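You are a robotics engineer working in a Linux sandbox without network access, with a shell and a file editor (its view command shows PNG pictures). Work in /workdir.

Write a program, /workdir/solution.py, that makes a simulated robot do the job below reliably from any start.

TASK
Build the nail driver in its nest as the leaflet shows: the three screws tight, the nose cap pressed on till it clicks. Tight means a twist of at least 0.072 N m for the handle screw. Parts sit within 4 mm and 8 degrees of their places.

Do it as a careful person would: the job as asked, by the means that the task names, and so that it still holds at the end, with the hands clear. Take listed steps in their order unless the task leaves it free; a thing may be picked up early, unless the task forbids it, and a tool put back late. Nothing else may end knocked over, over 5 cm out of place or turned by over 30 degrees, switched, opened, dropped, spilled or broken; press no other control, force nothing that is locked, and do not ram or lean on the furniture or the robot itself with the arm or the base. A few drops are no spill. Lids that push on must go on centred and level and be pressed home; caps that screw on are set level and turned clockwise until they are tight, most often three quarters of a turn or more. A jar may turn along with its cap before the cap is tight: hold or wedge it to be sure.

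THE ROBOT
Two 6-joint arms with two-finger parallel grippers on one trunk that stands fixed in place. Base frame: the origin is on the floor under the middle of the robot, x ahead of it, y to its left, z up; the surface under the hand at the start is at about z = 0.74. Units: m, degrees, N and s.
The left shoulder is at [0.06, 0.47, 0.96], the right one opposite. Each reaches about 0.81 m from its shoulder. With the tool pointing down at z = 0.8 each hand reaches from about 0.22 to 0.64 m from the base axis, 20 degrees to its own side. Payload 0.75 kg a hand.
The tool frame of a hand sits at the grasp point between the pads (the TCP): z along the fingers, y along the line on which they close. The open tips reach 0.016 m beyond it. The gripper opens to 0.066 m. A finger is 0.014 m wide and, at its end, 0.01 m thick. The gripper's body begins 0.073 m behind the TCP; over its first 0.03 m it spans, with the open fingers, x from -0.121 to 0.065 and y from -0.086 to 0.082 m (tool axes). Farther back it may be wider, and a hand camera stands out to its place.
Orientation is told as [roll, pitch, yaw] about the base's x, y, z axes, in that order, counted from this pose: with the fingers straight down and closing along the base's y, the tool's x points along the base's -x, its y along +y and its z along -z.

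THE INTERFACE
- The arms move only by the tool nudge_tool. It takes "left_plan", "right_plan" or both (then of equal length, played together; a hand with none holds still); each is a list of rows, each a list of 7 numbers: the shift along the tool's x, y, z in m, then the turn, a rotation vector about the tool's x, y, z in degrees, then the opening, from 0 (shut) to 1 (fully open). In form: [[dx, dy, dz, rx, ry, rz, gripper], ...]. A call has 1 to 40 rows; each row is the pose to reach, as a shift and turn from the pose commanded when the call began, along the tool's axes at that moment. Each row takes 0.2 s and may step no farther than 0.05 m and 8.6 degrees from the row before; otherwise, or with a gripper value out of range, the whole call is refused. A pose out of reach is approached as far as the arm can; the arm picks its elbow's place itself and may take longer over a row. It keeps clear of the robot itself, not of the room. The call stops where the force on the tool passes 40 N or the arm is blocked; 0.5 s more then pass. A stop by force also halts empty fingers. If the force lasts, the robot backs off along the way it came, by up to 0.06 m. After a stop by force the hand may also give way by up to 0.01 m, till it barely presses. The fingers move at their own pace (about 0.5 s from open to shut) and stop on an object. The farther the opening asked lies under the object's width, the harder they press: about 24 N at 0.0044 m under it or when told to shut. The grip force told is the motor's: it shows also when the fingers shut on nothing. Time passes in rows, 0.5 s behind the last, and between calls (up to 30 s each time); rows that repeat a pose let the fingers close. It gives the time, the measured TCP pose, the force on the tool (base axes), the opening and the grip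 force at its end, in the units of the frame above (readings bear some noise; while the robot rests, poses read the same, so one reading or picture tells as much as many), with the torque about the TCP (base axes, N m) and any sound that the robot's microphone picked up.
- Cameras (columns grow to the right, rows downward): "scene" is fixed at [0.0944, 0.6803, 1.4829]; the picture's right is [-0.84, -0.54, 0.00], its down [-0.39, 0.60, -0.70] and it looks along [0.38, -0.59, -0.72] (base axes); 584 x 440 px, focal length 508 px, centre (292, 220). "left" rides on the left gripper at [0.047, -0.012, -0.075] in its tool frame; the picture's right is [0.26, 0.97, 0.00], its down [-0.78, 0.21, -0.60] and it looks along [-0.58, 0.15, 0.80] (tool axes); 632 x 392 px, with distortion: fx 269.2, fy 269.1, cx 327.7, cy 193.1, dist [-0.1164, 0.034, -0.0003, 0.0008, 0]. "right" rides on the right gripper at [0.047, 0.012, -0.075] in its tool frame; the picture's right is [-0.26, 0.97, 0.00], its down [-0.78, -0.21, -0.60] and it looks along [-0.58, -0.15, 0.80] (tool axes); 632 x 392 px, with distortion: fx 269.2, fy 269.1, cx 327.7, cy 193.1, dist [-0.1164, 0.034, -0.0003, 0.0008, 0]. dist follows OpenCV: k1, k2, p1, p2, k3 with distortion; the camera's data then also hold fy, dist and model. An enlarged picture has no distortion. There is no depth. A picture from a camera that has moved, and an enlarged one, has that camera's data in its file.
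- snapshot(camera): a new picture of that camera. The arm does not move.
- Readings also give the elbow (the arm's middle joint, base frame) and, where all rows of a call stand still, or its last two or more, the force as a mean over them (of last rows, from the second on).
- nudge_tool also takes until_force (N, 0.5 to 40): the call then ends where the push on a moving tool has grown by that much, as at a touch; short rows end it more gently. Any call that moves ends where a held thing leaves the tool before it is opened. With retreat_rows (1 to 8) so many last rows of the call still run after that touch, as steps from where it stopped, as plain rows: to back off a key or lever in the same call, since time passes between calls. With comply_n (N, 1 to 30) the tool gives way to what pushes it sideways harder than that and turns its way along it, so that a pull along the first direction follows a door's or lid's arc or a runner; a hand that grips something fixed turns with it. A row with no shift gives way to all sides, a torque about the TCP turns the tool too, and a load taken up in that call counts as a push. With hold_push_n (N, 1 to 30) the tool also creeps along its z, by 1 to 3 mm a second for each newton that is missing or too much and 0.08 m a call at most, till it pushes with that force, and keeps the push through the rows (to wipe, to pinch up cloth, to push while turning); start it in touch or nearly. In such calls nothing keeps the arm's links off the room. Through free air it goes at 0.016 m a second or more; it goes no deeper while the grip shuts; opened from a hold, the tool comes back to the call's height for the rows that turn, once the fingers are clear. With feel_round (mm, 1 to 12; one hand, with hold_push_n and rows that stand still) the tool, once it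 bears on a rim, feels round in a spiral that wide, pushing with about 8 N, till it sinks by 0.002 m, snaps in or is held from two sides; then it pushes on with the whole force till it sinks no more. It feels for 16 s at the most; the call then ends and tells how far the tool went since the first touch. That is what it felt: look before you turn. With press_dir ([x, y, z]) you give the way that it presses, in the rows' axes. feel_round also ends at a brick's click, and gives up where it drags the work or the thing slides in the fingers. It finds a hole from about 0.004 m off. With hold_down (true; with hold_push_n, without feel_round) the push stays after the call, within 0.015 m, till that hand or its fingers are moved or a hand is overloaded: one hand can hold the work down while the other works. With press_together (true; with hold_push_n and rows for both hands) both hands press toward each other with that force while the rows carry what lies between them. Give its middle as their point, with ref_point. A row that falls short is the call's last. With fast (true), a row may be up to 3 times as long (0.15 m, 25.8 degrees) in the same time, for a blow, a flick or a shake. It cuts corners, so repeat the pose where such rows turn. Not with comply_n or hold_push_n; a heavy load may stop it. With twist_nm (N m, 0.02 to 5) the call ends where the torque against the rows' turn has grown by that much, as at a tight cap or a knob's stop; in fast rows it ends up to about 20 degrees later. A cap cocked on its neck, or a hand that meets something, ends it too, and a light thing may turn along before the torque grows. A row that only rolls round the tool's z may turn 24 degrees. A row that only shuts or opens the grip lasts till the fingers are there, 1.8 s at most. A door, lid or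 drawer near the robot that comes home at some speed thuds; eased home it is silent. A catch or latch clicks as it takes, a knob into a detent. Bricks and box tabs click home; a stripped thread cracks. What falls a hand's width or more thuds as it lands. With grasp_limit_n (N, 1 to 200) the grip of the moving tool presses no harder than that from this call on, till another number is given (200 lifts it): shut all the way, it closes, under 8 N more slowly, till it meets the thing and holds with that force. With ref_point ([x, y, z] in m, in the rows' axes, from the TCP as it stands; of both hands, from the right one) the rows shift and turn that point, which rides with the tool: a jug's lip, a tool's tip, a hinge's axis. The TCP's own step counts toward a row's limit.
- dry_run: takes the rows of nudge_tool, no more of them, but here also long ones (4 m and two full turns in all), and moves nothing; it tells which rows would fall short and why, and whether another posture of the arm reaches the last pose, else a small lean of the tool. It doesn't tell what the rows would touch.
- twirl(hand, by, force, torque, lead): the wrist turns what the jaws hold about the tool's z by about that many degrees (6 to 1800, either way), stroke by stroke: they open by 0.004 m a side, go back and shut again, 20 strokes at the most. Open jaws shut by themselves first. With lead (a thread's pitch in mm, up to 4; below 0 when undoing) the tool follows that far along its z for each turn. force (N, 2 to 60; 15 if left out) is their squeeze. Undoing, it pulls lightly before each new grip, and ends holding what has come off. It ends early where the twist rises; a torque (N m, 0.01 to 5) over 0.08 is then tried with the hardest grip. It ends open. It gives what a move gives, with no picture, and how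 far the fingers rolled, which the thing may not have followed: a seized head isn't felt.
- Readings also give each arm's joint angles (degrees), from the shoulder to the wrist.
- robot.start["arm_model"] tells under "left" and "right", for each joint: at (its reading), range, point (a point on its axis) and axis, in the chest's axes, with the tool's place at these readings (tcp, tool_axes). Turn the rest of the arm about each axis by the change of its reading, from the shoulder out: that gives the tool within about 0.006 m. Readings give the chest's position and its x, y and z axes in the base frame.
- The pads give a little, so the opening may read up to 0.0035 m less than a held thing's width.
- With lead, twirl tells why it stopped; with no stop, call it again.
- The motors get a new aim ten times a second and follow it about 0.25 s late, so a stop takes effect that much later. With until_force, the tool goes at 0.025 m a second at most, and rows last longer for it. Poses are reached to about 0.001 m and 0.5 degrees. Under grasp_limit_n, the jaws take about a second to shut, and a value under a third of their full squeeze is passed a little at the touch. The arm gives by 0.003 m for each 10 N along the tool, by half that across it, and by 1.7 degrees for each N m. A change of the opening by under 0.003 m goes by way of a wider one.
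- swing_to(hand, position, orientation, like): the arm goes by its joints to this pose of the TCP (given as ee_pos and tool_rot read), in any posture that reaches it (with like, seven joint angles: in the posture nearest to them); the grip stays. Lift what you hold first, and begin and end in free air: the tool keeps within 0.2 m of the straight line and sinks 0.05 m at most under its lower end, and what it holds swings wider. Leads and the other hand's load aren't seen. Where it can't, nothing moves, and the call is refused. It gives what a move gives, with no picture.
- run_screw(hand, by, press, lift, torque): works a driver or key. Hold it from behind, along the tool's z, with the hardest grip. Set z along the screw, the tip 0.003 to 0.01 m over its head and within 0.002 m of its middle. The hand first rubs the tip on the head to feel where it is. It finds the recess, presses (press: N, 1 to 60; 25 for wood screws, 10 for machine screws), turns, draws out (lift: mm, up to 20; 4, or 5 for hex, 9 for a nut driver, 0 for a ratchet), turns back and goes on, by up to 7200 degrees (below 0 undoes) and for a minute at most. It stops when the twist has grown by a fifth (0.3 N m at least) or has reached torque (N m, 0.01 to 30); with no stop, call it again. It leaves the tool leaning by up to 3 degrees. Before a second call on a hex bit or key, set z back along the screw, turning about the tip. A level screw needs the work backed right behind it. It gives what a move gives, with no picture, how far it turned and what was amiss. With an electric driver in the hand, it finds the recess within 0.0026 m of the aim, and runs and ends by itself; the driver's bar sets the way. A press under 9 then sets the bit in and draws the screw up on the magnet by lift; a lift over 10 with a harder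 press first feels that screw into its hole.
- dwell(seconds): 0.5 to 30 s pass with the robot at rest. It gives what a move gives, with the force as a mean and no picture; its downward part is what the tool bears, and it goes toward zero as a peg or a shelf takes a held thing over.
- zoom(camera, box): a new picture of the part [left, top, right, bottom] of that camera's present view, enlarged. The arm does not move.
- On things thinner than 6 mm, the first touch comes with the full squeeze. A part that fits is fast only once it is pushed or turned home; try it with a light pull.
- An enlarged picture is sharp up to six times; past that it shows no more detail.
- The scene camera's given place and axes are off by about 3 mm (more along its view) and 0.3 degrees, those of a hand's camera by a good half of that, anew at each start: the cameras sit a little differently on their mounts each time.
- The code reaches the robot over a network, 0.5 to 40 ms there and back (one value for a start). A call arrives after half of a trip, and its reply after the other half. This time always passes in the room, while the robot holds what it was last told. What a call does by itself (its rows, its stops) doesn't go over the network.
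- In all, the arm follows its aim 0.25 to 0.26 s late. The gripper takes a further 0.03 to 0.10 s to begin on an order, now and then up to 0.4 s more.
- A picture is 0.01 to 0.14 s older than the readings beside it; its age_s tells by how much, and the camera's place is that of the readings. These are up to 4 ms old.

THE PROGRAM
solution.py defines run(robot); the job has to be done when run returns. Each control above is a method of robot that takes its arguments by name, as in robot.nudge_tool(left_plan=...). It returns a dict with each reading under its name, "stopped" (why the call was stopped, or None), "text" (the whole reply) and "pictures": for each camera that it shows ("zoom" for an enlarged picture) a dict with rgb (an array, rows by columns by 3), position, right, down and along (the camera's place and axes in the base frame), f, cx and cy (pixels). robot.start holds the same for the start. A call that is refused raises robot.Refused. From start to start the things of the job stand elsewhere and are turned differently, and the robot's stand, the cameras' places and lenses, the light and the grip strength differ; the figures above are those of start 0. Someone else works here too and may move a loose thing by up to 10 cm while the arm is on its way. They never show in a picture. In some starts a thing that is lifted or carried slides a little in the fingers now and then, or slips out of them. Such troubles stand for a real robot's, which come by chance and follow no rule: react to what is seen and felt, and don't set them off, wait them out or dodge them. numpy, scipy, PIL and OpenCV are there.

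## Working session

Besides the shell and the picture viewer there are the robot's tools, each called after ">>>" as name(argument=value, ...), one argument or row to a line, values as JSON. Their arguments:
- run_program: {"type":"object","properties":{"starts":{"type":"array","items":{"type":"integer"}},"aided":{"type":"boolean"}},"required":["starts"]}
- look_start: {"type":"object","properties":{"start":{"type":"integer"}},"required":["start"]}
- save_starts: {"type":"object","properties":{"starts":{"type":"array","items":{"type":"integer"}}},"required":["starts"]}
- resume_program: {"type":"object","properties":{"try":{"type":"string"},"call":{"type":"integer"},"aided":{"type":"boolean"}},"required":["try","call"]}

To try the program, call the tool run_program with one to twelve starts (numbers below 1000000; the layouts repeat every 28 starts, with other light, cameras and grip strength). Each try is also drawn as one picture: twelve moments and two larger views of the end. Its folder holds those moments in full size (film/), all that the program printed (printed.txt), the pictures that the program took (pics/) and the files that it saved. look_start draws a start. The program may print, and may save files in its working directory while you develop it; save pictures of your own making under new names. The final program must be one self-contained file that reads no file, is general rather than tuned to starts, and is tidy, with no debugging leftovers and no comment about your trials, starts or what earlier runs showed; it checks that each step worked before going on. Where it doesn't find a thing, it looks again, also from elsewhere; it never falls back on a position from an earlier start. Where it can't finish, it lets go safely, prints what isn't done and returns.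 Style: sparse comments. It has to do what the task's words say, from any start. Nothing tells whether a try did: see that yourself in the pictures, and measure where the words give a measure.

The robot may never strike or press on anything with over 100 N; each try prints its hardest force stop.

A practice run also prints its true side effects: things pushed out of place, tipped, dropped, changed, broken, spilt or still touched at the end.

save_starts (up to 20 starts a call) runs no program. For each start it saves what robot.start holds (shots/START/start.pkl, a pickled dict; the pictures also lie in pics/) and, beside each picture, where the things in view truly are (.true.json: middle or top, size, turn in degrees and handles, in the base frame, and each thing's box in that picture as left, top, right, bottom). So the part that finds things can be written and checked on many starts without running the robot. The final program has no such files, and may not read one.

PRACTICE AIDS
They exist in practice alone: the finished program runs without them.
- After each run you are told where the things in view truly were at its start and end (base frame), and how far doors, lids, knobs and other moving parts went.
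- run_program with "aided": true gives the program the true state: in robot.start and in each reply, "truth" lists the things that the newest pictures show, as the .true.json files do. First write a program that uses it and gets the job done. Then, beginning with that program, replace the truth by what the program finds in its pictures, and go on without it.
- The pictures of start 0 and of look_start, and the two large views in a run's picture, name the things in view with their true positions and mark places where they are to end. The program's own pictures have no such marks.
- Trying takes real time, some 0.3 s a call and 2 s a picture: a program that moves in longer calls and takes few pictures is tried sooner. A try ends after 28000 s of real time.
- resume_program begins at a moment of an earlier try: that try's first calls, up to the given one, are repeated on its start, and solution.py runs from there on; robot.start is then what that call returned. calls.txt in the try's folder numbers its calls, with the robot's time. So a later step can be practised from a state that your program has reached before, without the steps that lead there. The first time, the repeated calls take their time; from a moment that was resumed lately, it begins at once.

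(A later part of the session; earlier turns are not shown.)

>>> run_program(
  starts=[3],
  aided=true,
)

```text
start 3: the program ran to its end; ended at 509 s after 266 calls; force stops 1, the hardest at 40 N; side effects: none; picture: runs/015_start3/film.png
truly, at the start (base frame, m): pegged handle half middle [0.374, 0.23, 0.751], turned -128.0 degrees; collared nail tube middle [0.611, -0.11, 0.762], turned -14.0 degrees; brass ram middle [0.564, -0.056, 0.757], turned -15.0 degrees; ram spring middle [0.545, -0.128, 0.757], turned -15.0 degrees; nylon buffer middle [0.531, -0.181, 0.759], turned -15.0 degrees; release button middle [0.521, 0.062, 0.747], turned -110.0 degrees; button spring middle [0.52, -0.225, 0.752], turned -15.0 degrees; drilled handle half middle [0.588, 0.219, 0.749], turned -161.0 degrees; handle screw middle [0.631, -0.311, 0.754], turned -4.0 degrees; handle screw middle [0.372, -0.297, 0.754], turned 69.0 degrees; handle screw middle [0.391, -0.17, 0.754], turned -54.0 degrees; chrome nose cap middle [0.58, -0.231, 0.759], turned -14.0 degrees; electric cross screwdriver middle [0.437, -0.372, 0.899], turned -90.0 degrees; way bar (green end pushed in: it drives in; red: o middle [0.433, -0.372, 0.848], slid to 0.005 (shut -0.005, open 0.005); cross screwdriver middle [0.527, -0.372, 0.837], turned -90.0 degrees; screw stand middle [0.345, -0.276, 0.751], turned -92.0 degrees
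truly, at the end (base frame, m): pegged handle half middle [0.42, -0.01, 0.757], turned -90.0 degrees; collared nail tube middle [0.462, -0.127, 0.763], turned -179.0 degrees; brass ram middle [0.462, -0.034, 0.763], turned 179.0 degrees; ram spring middle [0.458, 0.012, 0.766], turned -79.0 degrees; nylon buffer middle [0.463, 0.039, 0.762], turned 0.0 degrees; release button middle [0.521, 0.062, 0.747], turned -110.0 degrees; button spring middle [0.423, 0.041, 0.763], turned 2.0 degrees; drilled handle half middle [0.588, 0.219, 0.749], turned -161.0 degrees; handle screw middle [0.631, -0.311, 0.754], turned -4.0 degrees; handle screw middle [0.372, -0.297, 0.754], turned 69.0 degrees; handle screw middle [0.391, -0.17, 0.754], turned -54.0 degrees; chrome nose cap middle [0.582, -0.231, 0.759], turned 165.0 degrees; works board middle [0.575, -0.139, 0.749], turned -105.0 degrees; screw stand middle [0.345, -0.276, 0.751], turned -92.0 degrees; rusty striker middle [0.442, 0.58, 0.792], turned -90.0 degrees; striker stand middle [0.442, 0.58, 0.76], turned -90.0 degrees
truly, parts that move: way bar (green end pushed in: it drives in; red: o slides from -5 (shut) to 5 (open) mm: 5 at the start, 5 to 5 on the way, 5 at the end; electric cross screwdriver shaft turns from 0 (shut) to 360 (open) degrees: -0 at the start, -0 to -0 on the way, -0 at the end
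```

```bash
cd /workdir && wc -l src/*.py tools/*.py && cat runs/015_start3/log.txt | cut -c1-220 | head -150
```

```text
   88 src/a_geom.py
  150 src/b_shape.py
  146 src/c_view.py
  211 src/d_arm.py
  139 src/e_parts.py
  227 src/f_bench.py
  171 src/g_survey.py
   93 src/h_search.py
   50 src/i_plan.py
  115 src/j_hands.py
   25 src/kin0.py
   54 tools/dev.py
   42 tools/harness.py
   21 tools/kin.py
   14 tools/mont.py
   29 tools/sdev.py
   36 tools/viz.py
 1611 total
82 206s inspect [ 632.  -312.   754.5] 2 0.8204879354757568
88 220s inspect [ 392.  -170.   754.5] 2 0.6235722910115685
94 234s inspect [ 374.  -298.   754.5] 2 0.7919813226553866
94 234s nest (array([421.46, -27.88, 751.9 ]), -90)
94 234s board (array([ 576.05, -139.65,  749.  ]), -105)
94 234s screw stand (array([ 345.53, -270.38,  750.5 ]), 88)
94 234s screwdriver block (array([ 485.  , -369.06,  834.5 ]), -90)
94 234s leaflet (array([812.97,  46.03, 880.  ]), 3)
94 234s pegged half (array([376.03, 229.33, 751.  ]), -128)
94 234s tube (array([ 612.19, -110.4 ,  762.  ]), -105)
94 234s buffer (array([ 532.11, -180.82,  759.  ]), -105)
94 234s ram (array([564.97, -56.07, 757.  ]), -105)
94 234s ram spring (array([ 546.12, -127.63,  757.  ]), -105)
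94 234s button spring (array([ 520.65, -224.33,  752.5 ]), -105)
94 234s button (array([523.75,  61.66, 747.  ]), -109)
94 234s drilled half (array([588.24, 217.71, 748.5 ]), -162)
94 234s screw (array([ 632.81, -311.28,  754.5 ]), 0)
94 234s screw (array([ 392.44, -169.74,  754.5 ]), 0)
94 234s screw (array([ 373.  , -297.29,  754.5 ]), -1)
94 234s cap (array([ 580.48, -230.79,  759.  ]), -105)
94 234s driver (array([ 434.  , -369.21,  856.  ]), -90)
94 234s [-0.04 -0.83  0.13 -0.67  0.4   0.09] [-0.93 -0.11  0.14  2.27 -0.26 -2.66] [11, 11]
94 234s CHECKPOINT looked
94 234s PLAN pegged half ('left', np.float64(0.8), 6, 0)
97 239s sight pegged half 0.89 [-3.64  0.41 -1.32 -0.15 -0.03 -0.08]
103 245s pick miss [-0.36  0.31 -0.54]
104 246s width 31.7
107 253s servo [1.51 2.28 1.53] drift [-1.17 -3.06 -1.97]
113 264s servo [ 1.85  0.58 -1.49] drift [-2.66 -3.   -0.51]
119 274s servo [-1.23 -0.26  1.21] drift [-0.77 -2.62 -1.49]
124 283s route 0 [-0.52  0.25 -0.47]
125 286s route 1 [-1.08 -0.13 -2.7 ]
126 289s route 2 [-1.33 -0.29 -2.49]
129 294s check pegged half 0.94 [-0.03 -0.26  0.37  0.   -0.3  -0.36]
129 294s CHECKPOINT pegged_half
129 294s PLAN tube ('right', np.float64(1.49), 6, 0)
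132 303s sight tube 0.79 [-0.09  1.53 -0.97  0.08  0.07  0.43]
137 311s pick miss [-0.17 -0.41 -0.26]
138 313s width 16.099999999999998
141 321s held tube 0.54 [-0.99  0.24  0.48 -0.27  1.72 -0.05]
141 321s servo [ 0.5   0.77 -1.9 ] drift [-0.19  0.22  0.4 ]
145 330s route 0 [-0.38  0.05  0.02]
146 332s route 1 [ 0.03  0.51 -0.69]
147 335s route 2 [ 0.79 -0.61 -1.13]
150 340s check tube 0.52 [-0.54  0.61  0.52 -0.14  1.25  0.53]
150 340s CHECKPOINT tube
150 340s PLAN buffer ('right', np.float64(2.64), 6, np.float64(5.6))
152 342s sight buffer 1.00 [-0.25  0.93  0.35  0.11  0.32  0.09]
161 354s pick miss [ 0.61 -0.66  0.16]
162 356s width 20.299999999999997
165 363s held buffer 0.79 [ 0.09  0.03 -1.23 -0.09  0.35  0.11]
165 363s servo [ 0.37  2.27 -2.56] drift [-0.84 -1.35 -1.72]
167 366s held buffer 0.82 [-0.05  0.    0.04 -0.06  0.07  0.14]
167 366s servo [-0.81 -0.47 -1.5 ] drift [-0.44 -0.23  0.08]
172 375s route 0 [0.06 0.28 0.65]
173 377s route 1 [-0.9   0.39  1.16]
174 380s route 2 [-1.03  0.36  1.37]
175 382s route 3 [ 0.03 -0.98 -2.  ]
178 388s check buffer 1.00 [-0.29 -0.41  2.55 -0.88  0.28 -0.64]
178 388s CHECKPOINT buffer
178 388s PLAN ram ('right', np.float64(1.43), 6, 0)
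180 391s sight ram 0.97 [-0.91  0.68 -1.69 -0.1   0.13 -0.15]
186 398s pick miss [ 0.01 -0.37  0.08]
187 399s width 16.799999999999997
190 406s held ram 0.93 [ 1.22 -0.05  1.16  0.1  -2.71 -0.08]
190 406s servo [1.63 0.44 2.42] drift [-0.8  -0.07  0.32]
196 416s held ram 0.96 [-0.21 -0.08  0.67  0.19 -0.48 -0.18]
196 416s servo [-1.3  -1.57 -2.76] drift [-0.26 -0.9   0.29]
202 425s held ram 0.93 [ 0.15  0.03 -0.3   0.02  0.17 -0.14]
202 425s servo [ 0.5  -0.64 -0.82] drift [-0.96 -0.44 -0.5 ]
207 434s route 0 [-0.3   0.9   0.56]
208 437s route 1 [ 0.55 -1.08 -0.79]
209 440s route 2 [ 1.06 -0.48 -0.49]
212 447s check ram 0.80 [ 0.23 -2.92 -1.17  0.47 -0.63  2.73]
212 447s CHECKPOINT ram
212 447s PLAN ram spring ('right', np.float64(0.92), 6, 0)
214 450s sight ram spring 0.59 [-1.59  0.96 -0.12  0.11 -0.05  0.07]
217 454s pick miss [ 0.59  0.66 -0.23]
218 455s width 16.299999999999997
221 463s held ram spring 0.58 [ 0.53 -0.05  0.18  0.06  7.35  0.02]
221 463s servo [ 2.2  -0.04  2.35] drift [ 0.19 -0.36  0.14]
227 474s held ram spring 0.51 [-0.48  0.08  0.45 -0.11  5.72  0.09]
227 474s servo [ 0.74  0.71 -0.67] drift [-0.54 -0.62 -0.81]
232 486s route 0 [-7.34  6.2  -4.09]
233 490s route 1 [ -0.84   1.98 -15.18]
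236 497s check ram spring 0.26 [ 1.47  0.9   1.36 -0.05 -0.61  0.53]
236 497s CHECKPOINT ram_spring
236 498s PLAN button spring ('right', np.float64(1.65), 6, np.float64(3.5))
237 500s STOP stopped in row 7 (right hand): the force on the tool passed its limit at 40 N (the readings are from after the stop); the commanded pose is now the measured one elbow: [0.2489, -0.2521, 1.0532]
right joints allow a turn about the tool's z of: [50.0, -290.0]
chest position: [-0.0003, 0.0006, 0.9609]
chest axes: [[1.0, 0.0, 0.0], [0.0, 1.0, 0.0], [0.0, 0.0, 1.0]]
stops so far: 1, the hardest at 40 N
stopped in row 7 (right hand): the force on the tool passed its limit at 40 N (the readings are from after the stop); the commanded pose is now the measured one
239 501s sight button spring 0.63 [-2.73  2.16 -0.7   0.26  0.09  0.59]
248 516s pick miss [0.96 0.24 0.49]
249 517s width 7.3
252 527s held button spring 0.70 [-2.62  0.03 -1.   -0.06  4.81 -0.01]
252 527s servo [ 1.77 -0.51  5.26] drift [-0.33 -0.12 -0.38]
258 537s held button spring 0.62 [ 0.35  0.05  0.65 -0.09 -4.86 -0.03]
258 537s servo [0.05 1.81 1.41] drift [-0.02 -0.01  0.15]
261 543s route 0 [-0.05  0.36  0.03]
262 547s route 1 [ 0.7  -0.49 -0.95]
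263 550s route 2 [ 1.86 -1.11 -1.76]
266 555s check button spring 0.88 [ 2.38  0.08 -1.   -0.01  0.92  0.29]
266 555s CHECKPOINT button_spring
266 555s PLAN button None
266 555s Traceback (most recent call last):
  File "solution.py", line 1445, in run
    B.pick(part,move);B.insert(part,move,anchors)
    ~~~~~~^^^^^^^^^^^
  File "solution.py", line 1323, in pick
    arm, grasp, stance = move.arm, move.grasp, move.pick
                         ^^^^^^^^
AttributeError: 'NoneType' object has no attribute 'arm'
```

```bash
cd /workdir && cat src/a_geom.py src/b_shape.py src/c_view.py
```

```text
"""Builds the nail driver in its nest, guided by the hand cameras."""
import itertools
from collections import namedtuple

import cv2
import numpy as np
from scipy.optimize import least_squares
from scipy.spatial import ConvexHull
from scipy.spatial.transform import Rotation

MM = 0.001
DEG = np.pi / 180
TABLE = 0.74
PLATE = 0.006
X, Y, Z = np.eye(3)
inv = np.linalg.inv
norm = np.linalg.norm


class Failed(Exception):
    """A step did not work."""


# ---------------------------------------------------------------- geometry

def rot(v):
    return cv2.Rodrigues(np.asarray(v, float))[0]


def rotvec(R):
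    return Rotation.from_matrix(R).as_rotvec()


def frame(R=np.eye(3), p=(0, 0, 0)):
    T = np.eye(4)
    T[:3, :3], T[:3, 3] = R, p
    return T


def shift(x=0.0, y=0.0, z=0.0):
    """A shift given in mm."""
    return frame(p=np.array([x, y, z]) * MM)


def turn(axis, degrees):
    return frame(rot(np.asarray(axis) * degrees * DEG))


def flat(x, y, z, yaw):
    return frame(rot(Z * yaw), (x, y, z))


def twist(d):
    return frame(rot(d[3:]), d[:3])


def untwist(T):
    return np.r_[T[:3, 3], rotvec(T[:3, :3])]


def apply(T, P):
    return np.asarray(P) @ T[:3, :3].T + T[:3, 3]


def unit(v):
    return v / np.sqrt(np.sum(v * v, axis=-1, keepdims=True) + 1e-24)


def heading(T):
    return np.arctan2(T[1, 0], T[0, 0])


def angle(a, b):
    return np.arccos(np.clip(unit(a) @ unit(b), -1, 1)) / DEG


def spread(move, tilt):
    """Covariance of a pose from its deviations in mm and degrees."""
    return np.diag(np.r_[np.ones(3) * move * MM, np.ones(3) * tilt * DEG] ** 2 + 1e-14)


def carried(T, cov):
    """The covariance of a pose's error, as felt in a frame T that rides with it."""
    R, A = T[:3, :3].T, np.zeros((6, 6))
    A[:3, :3] = A[3:, 3:] = R
    A[:3, 3:] = R @ np.cross(np.eye(3), T[:3, 3]).T
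    return A @ cov @ A.T


# ---------------------------------------------------------------- shapes (in mm)

# How a thing's edge shows: weights on log RGB that fall on going outward. ANY: any contrast.
ANY, LIGHT, DARK = (0, 0, 0), (.3, .5, .2), (-.3, -.5, -.2)
BLACK, STEEL = (-1.7, -.25, 1.45), (-1.2, .2, 1.4)
GREY, GOLD, RED, GREEN = (-1.5, 0, 1.5), (.6, .4, -1), (1, -.7, -.3), (-1, 1, 0)


class Solid:
    """A convex body."""

    def __init__(self, corners, look=None):
        self.corners = np.asarray(corners, float) * MM
        self.planes = np.unique(ConvexHull(self.corners).equations.round(7), axis=0)
        self.look, self.centre = look, self.corners.mean(axis=0)
        self.radius = norm(self.corners - self.centre, axis=1).max() + MM

    def hides(self, eye, P, margin):
        sight, centre = P - eye, self.centre - eye
        aside = centre @ centre - (sight @ centre) ** 2 / np.einsum('ij,ij->i', sight, sight)
        near = aside < (self.radius + margin) ** 2
        if near.any():
            normals, offsets = self.planes[:, :3], self.planes[:, 3] - margin
            start, slope = normals @ eye + offsets, sight[near] @ normals.T + 1e-15
            t = -start / slope
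            near[near] = np.where(slope < 0, t, 0).max(axis=1) < np.where(slope > 0, t, 1).min(axis=1, initial=1)
        return near

    def cloud(self, step):
        points = [self.corners]
        for a, b, c in self.corners[ConvexHull(self.corners).simplices]:
            n = int(max(norm(b - a), norm(c - a), norm(c - b)) / step) + 1
            u, v = np.array(np.triu_indices(n + 1))[..., None] / n
            points.append(a + u * (b - a) + (1 - v) * (c - a))
        points = np.vstack(points)
        return points[np.unique(np.round(points / (0.7 * step)), axis=0, return_index=True)[1]]

    def top(self, T, xy):
        """The height of the body at T over these places; 0 beside it."""
        normals = self.planes[:, :3] @ T[:3, :3].T
        rise = np.where(abs(normals[:, 2]) < 1e-6, 1e-6, normals[:, 2])
        z = (normals @ T[:3, 3] - self.planes[:, 3] - xy @ normals[:, :2].T) / rise
        upper = z[..., rise > 0].min(axis=-1)
        return upper * (upper >= z[..., rise < 0].max(axis=-1))


class Rim:
    """An edge line; it runs anticlockwise round its face, seen from outside."""

    def __init__(self, points, facing=Z, look=ANY, closed=True):
        points = np.asarray(points, float) * MM
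        self.points = np.vstack([points, points[:1]]) if closed else points
        self.facing, self.look = np.asarray(facing, float), look


class Shape:
    """Solids, of which the first `surfaces` may bear other things, with more edge lines and with hollows."""

    def __init__(self, solids, rims=(), hollows=(), surfaces=0):
        self.solids, self.rims, self.hollows, self.surfaces = list(solids), list(rims), list(hollows), surfaces
        self.corners = np.vstack([s.corners for s in self.solids])
        self.middle = (self.corners.min(axis=0) + self.corners.max(axis=0)) / 2

    def hides(self, eye, P, margin):
        return np.any([s.hides(eye, P, margin) for s in self.solids], axis=0)

    def cloud(self, step):
        """Points on the solids' surfaces, about `step` mm apart."""
        return np.vstack([s.cloud(step * MM) for s in self.solids])

    def edges(self, T, step):
        """Visible edge points, their directions and looks, with the shape at T before a camera."""
        eye = inv(T)[:3, 3]
        rows = [np.zeros((0, 9))]
        rows += [dotted(r.points, r.look, step) for r in self.rims if (eye - r.points[0]) @ r.facing > 0]
        for s in self.solids:
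            seen = apply(T, s.corners)
            if s.look and seen[:, 2].min() > 0.01:
                ring = cv2.convexHull(np.float32(seen[:, :2] / seen[:, 2:]), clockwise=True, returnPoints=False)[:, 0]
                line = dotted(s.corners[np.append(ring, ring[0])], s.look, step)
                for other in self.solids:
                    if other is not s and other.look == s.look and norm(other.centre - s.centre) < other.radius + s.radius:
                        line = line[~other.hides(eye, 2 * line[:, :3] - eye, -0.2 * MM)]
                rows.append(line)
        rows = np.vstack(rows)
        return rows[~self.hides(eye, rows[:, :3], -0.2 * MM)]


class Spring(Shape):
    """A wire wound round the x axis; the shining outer face of its coils is looked for."""

    def __init__(self, length, radius, face, turns):
        super().__init__([lathe([(-length / 2 - face, radius), (length / 2 + face, radius)])])
        t = np.linspace(-0.5, 0.5, int(turns * 24))
        a = 2 * np.pi * turns * (t + 0.5)
        helix = np.c_[length * t, radius * np.sin(a), -radius * np.cos(a)]
        self.borders = (helix - face * X) * MM, (helix + face * X)[::-1] * MM

    def edges(self, T, step):
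        rows = np.vstack([dotted(line, STEEL, step) for line in self.borders])
        outward, sight = rows[:, 1:3], inv(T)[1:3, 3] - rows[:, 1:3]
        return rows[np.sum(unit(outward) * unit(sight), axis=1) > 0.45]


def dotted(line, look, step):
    parts = np.diff(line, axis=0)
    ends = np.cumsum(norm(parts, axis=1))
    at = np.arange(step / 2, ends[-1], step)
    k = np.searchsorted(ends, at)
    along = unit(parts[k])
    return np.hstack([line[k + 1] - along * (ends[k] - at)[:, None], along, np.zeros_like(along) + look])


def circle(centre, radius, axis=Z, n=24):
    a = np.arange(n)[:, None] * 2 * np.pi / n
    u = unit(np.cross(axis, (0.6, 0.8, 0.01)))
    return np.asarray(centre) + radius * (np.cos(a) * u + np.sin(a) * np.cross(axis, u))


def lathe(profile, look=None, axis=X, at=(0, 0, 0)):
    return Solid(np.vstack([circle(at + s * axis, r, axis) for s, r in profile]), look)


def block(xs, ys, zs, look=None):
    return Solid(list(itertools.product(xs, ys, zs)), look)


def slab(xs, ys, zs, radii, bevels, look):
    """A block with rounded upright edges and bevels below and above."""
    def ring(inset, z):
        (x0, x1), (y0, y1) = np.array([xs, ys]) + (inset, -inset)
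        return level(rounded(np.c_[(x0, x1, x1, x0), (y0, y0, y1, y1), radii]), z)
    return Solid(np.vstack([ring(bevels[0], zs[0]), ring(0, zs[0] + bevels[0]),
                            ring(0, zs[1] - bevels[1]), ring(bevels[1], zs[1])]), look)


def level(points, z):
    return np.c_[points, np.full(len(points), z)]


def rounded(corners):
    """An outline from (x, y, corner radius) rows."""
    corners, out = np.array(corners, float), []
    for before, (*at, r), after in zip(np.roll(corners, 1, 0), corners, np.roll(corners, -1, 0)):
        u, v = unit(before[:2] - at), unit(after[:2] - at)
        for a in np.linspace(0, np.pi / 2, 6 if r else 1):
            out.append(at + r * (u * (1 - np.sin(a)) + v * (1 - np.cos(a))))
    return np.array(out)


# ---------------------------------------------------------------- pictures

class View:
    """An undistorted picture, the camera's believed pose and what is known to block its sight."""

    def __init__(self, picture, pose, blockers=()):
        self.rgb = np.ascontiguousarray(picture['rgb'])
        self.soft = cv2.GaussianBlur(self.rgb.astype(np.float32), (0, 0), 0.7) + 10
        self.f, self.centre = picture['f'], np.array([picture['cx'], picture['cy']]) - 0.5
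        self.size = np.array(self.rgb.shape[1::-1])
        self.pose = pose
        self.blockers = []
        for shape, T in blockers:
            uv = self.project(apply(T, shape.corners))
            self.blockers.append((shape, inv(T) @ pose, uv.min(axis=0) - 5, uv.max(axis=0) + 5))

    def pixels(self, P):
        """Pixels of points given in the camera's frame."""
        return self.centre + self.f * P[..., :2] / np.maximum(P[..., 2:], 1e-3)

    def project(self, P):
        return self.pixels(apply(inv(self.pose), P))

    def on_level(self, pixel, z):
        ray = np.r_[(pixel - self.centre) / self.f, 1] @ self.pose[:3, :3].T
        return self.pose[:3, 3] + ray * (z - self.pose[2, 3]) / ray[2]

    def sample(self, pixels):
        pixels = np.float32(pixels)
        return cv2.remap(self.soft, pixels[..., 0], pixels[..., 1], cv2.INTER_LINEAR, borderMode=cv2.BORDER_REPLICATE)

    def free(self, P, subject=None):
        """Which points of the camera's frame are in the picture and not hidden by anything but the subject."""
        uv = self.pixels(P)
        ok = (P[:, 2] > 0.02) & (uv > 2).all(axis=1) & (uv < self.size - 3).all(axis=1)
        for shape, back, low, high in self.blockers:
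            behind = ok & (uv > low).all(axis=1) & (uv < high).all(axis=1)
            if shape is not subject and behind.any():
                nearer = P[behind] - 5 * MM * unit(P[behind])
                ok[behind] = ~shape.hides(back[:3, 3], apply(back, nearer), 0.7 * MM)
        return ok

    def edges(self, shape, T, gap=5):
        """Edge points of the shape at T (camera's frame), their pixels, outward normals and looks."""
        depth = np.clip(apply(T, shape.corners)[:, 2].mean(), 0.07, 3)
        rows = shape.edges(T, gap * depth / self.f)
        rows = rows[self.free(apply(T, rows[:, :3]), shape)]
        uv = self.pixels(apply(T, rows[:, :3]))
        along = unit(self.pixels(apply(T, rows[:, :3] + 1e-4 * rows[:, 3:6])) - uv)
        return rows[:, :3], uv, np.c_[-along[:, 1], along[:, 0]], rows[:, 6:]

    def strength(self, uv, normals, looks, offsets):
        """How well an edge shows at each offset along each normal."""
        at = uv[:, None] + offsets[..., None] * normals[:, None]
        inner, outer = self.sample(at - normals[:, None]), self.sample(at + normals[:, None])
        fall, light = np.log(inner / outer), (inner + outer).sum(axis=2)
        shown = np.where(looks.any(axis=1)[:, None], np.einsum('nkc,nc->nk', fall, looks), 0.5 * norm(fall, axis=2))
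        return shown * light / light.mean(axis=1, keepdims=True)

    def fit(self, shape, pose, cov, reach=8, start=None):
        """Fits the shape's edges, with `pose` and `cov` as the prior.

        Gives the pose, its covariance and the share of the edges that were found.
        """
        prior, weight = inv(self.pose) @ pose, inv(cov)
        T = prior if start is None else inv(self.pose) @ start
        for wide in np.geomspace(reach, 2.5, 6):
            P, uv, normals, looks = self.edges(shape, T)
            if len(P) < 8:
                return pose, cov, 0.0
            offsets = np.arange(-np.ceil(wide) - 1, np.ceil(wide) + 1.1, 0.5)
            s = self.strength(uv, normals, looks, offsets)
            before, peak, after = s[:, :-2], s[:, 1:-1], s[:, 2:]
            merit = np.sqrt(np.maximum(peak, 0)) * (peak >= before) * (peak > after)
            pick = np.arange(len(P)), np.argmax(merit * np.exp(-(offsets[1:-1] / wide) ** 2), axis=1)
            bend = np.maximum(2 * peak[pick] - before[pick] - after[pick], 1e-6)
            found = offsets[1:-1][pick[1]] + np.clip(0.25 * (after[pick] - before[pick]) / bend, -.5, .5)
            trust = np.clip((merit[pick] ** 2 - 0.02) / 0.08, 0, 1)
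            goal = uv + found[:, None] * normals
            for _ in range(4):
                seen = apply(T, P)
                miss = np.sum((goal - self.pixels(seen)) * normals, axis=1)
                slope = np.c_[normals, -np.sum(normals * seen[:, :2], axis=1) / seen[:, 2]] * self.f / seen[:, 2:]
                slope = slope @ T[:3, :3]
                J = np.c_[slope, np.cross(P, slope)]
                w = trust / (1 + (miss / (0.3 * wide)) ** 2) ** 2 / max(2.0, len(P) / 60)
                info = weight + J.T @ (w[:, None] * J)
                T = T @ twist(np.linalg.solve(info, J.T @ (w * miss) - weight @ untwist(inv(prior) @ T)))
        return self.pose @ T, inv(info), float(np.mean(trust * (abs(miss) < 1.3)))

    def search(self, shape, poses, reach):
        """Slides each pose across the picture by up to `reach` pixels; gives the best one and where it slid to."""
        blur = max(1.0, reach / 14)
        n = int(reach / blur)
        corners = self.project(np.vstack([apply(T, shape.corners) for T in poses]))
        low = np.int32(np.clip(corners.min(axis=0) - reach - 4, 0, self.size - 8 * blur))
        high = np.int32(np.clip(corners.max(axis=0) + reach + 4, low + 8 * blur, self.size))
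        crop = self.soft[low[1]:high[1], low[0]:high[0]]
        small = cv2.GaussianBlur(np.log(cv2.resize(crop, None, fx=1 / blur, fy=1 / blur, interpolation=cv2.INTER_AREA)), (0, 0), 0.8)
        slopes = np.array([cv2.split(cv2.Sobel(small, -1, *d, ksize=1, scale=-0.5)) for d in ((1, 0), (0, 1))])
        slopes = np.pad(slopes, [(0, 0)] * 2 + [(n + 1, n + 2)] * 2)
        windows = np.lib.stride_tricks.sliding_window_view(slopes, (2 * n + 1,) * 2, (2, 3))
        results, gap = [], max(2.5 * blur, np.ptp(corners, axis=0).max() / 35)
        for pose in poses:
            T = inv(self.pose) @ pose
            _, uv, normals, looks = self.edges(shape, T, gap)
            u, v = (np.int32((uv - low + 0.5) / blur) + 1).T
            fall = np.einsum('dcnvu,nd->ncvu', windows[:, :, v, u], np.float32(normals))
            shown = np.einsum('ncvu,nc->nvu', fall, np.float32(looks))
            plain = ~looks.any(axis=1)
            shown[plain] = 0.5 * np.sqrt(np.einsum('ncvu,ncvu->nvu', fall[plain], fall[plain]))
            score = (shown / (abs(shown) + 0.08)).sum(axis=0)
            v, u = np.unravel_index(np.argmax(score), score.shape)
            T[:2, 3] += np.array([u - n, v - n]) * blur * apply(T, shape.middle)[2] / self.f
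            results.append((score.max() / (len(uv) + 10), pose, self.pose @ T))
        return max(results, key=lambda r: r[0])[1:]

    def sees(self, shape, pose):
        """The share of the shape's edges that are in sight."""
        T = inv(self.pose) @ pose
        if not self.free(apply(T, shape.corners), shape).any():
            return 0.0
        rows = shape.edges(T, np.ptp(shape.corners) / 20)
        return self.free(apply(T, rows[:, :3]), shape).sum() / max(len(rows), 1)

    def track(self, shape, poses, cov, reach):
        """Finds the shape within `reach` mm of one of these poses."""
        pixels = reach * MM * self.f / max(apply(inv(self.pose) @ poses[0], shape.middle)[2], 0.05)
        pose, start = self.search(shape, poses, pixels)
        return self.fit(shape, pose, cov, max(5, pixels / 8), start)

    def covered(self, solids):
        """The pixels that (solid, pose before the camera) pairs cover."""
        mask = np.zeros(self.rgb.shape[:2], np.float32)
        for solid, T in solids:
            seen = apply(T, solid.corners)
            if seen[:, 2].max() > 0.02:
                seen[:, 2] = np.maximum(seen[:, 2], 0.01)
                cv2.fillConvexPoly(mask, cv2.convexHull(np.int32(self.pixels(seen))), 1)
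        return mask

    def clear(self):
        """The pixels that show nothing known, bare surfaces aside."""
        known = [(solid, inv(back)) for shape, back, _, _ in self.blockers for solid in shape.solids[shape.surfaces:]]
        return 1 - cv2.dilate(self.covered(known), np.ones((7, 7)))
```

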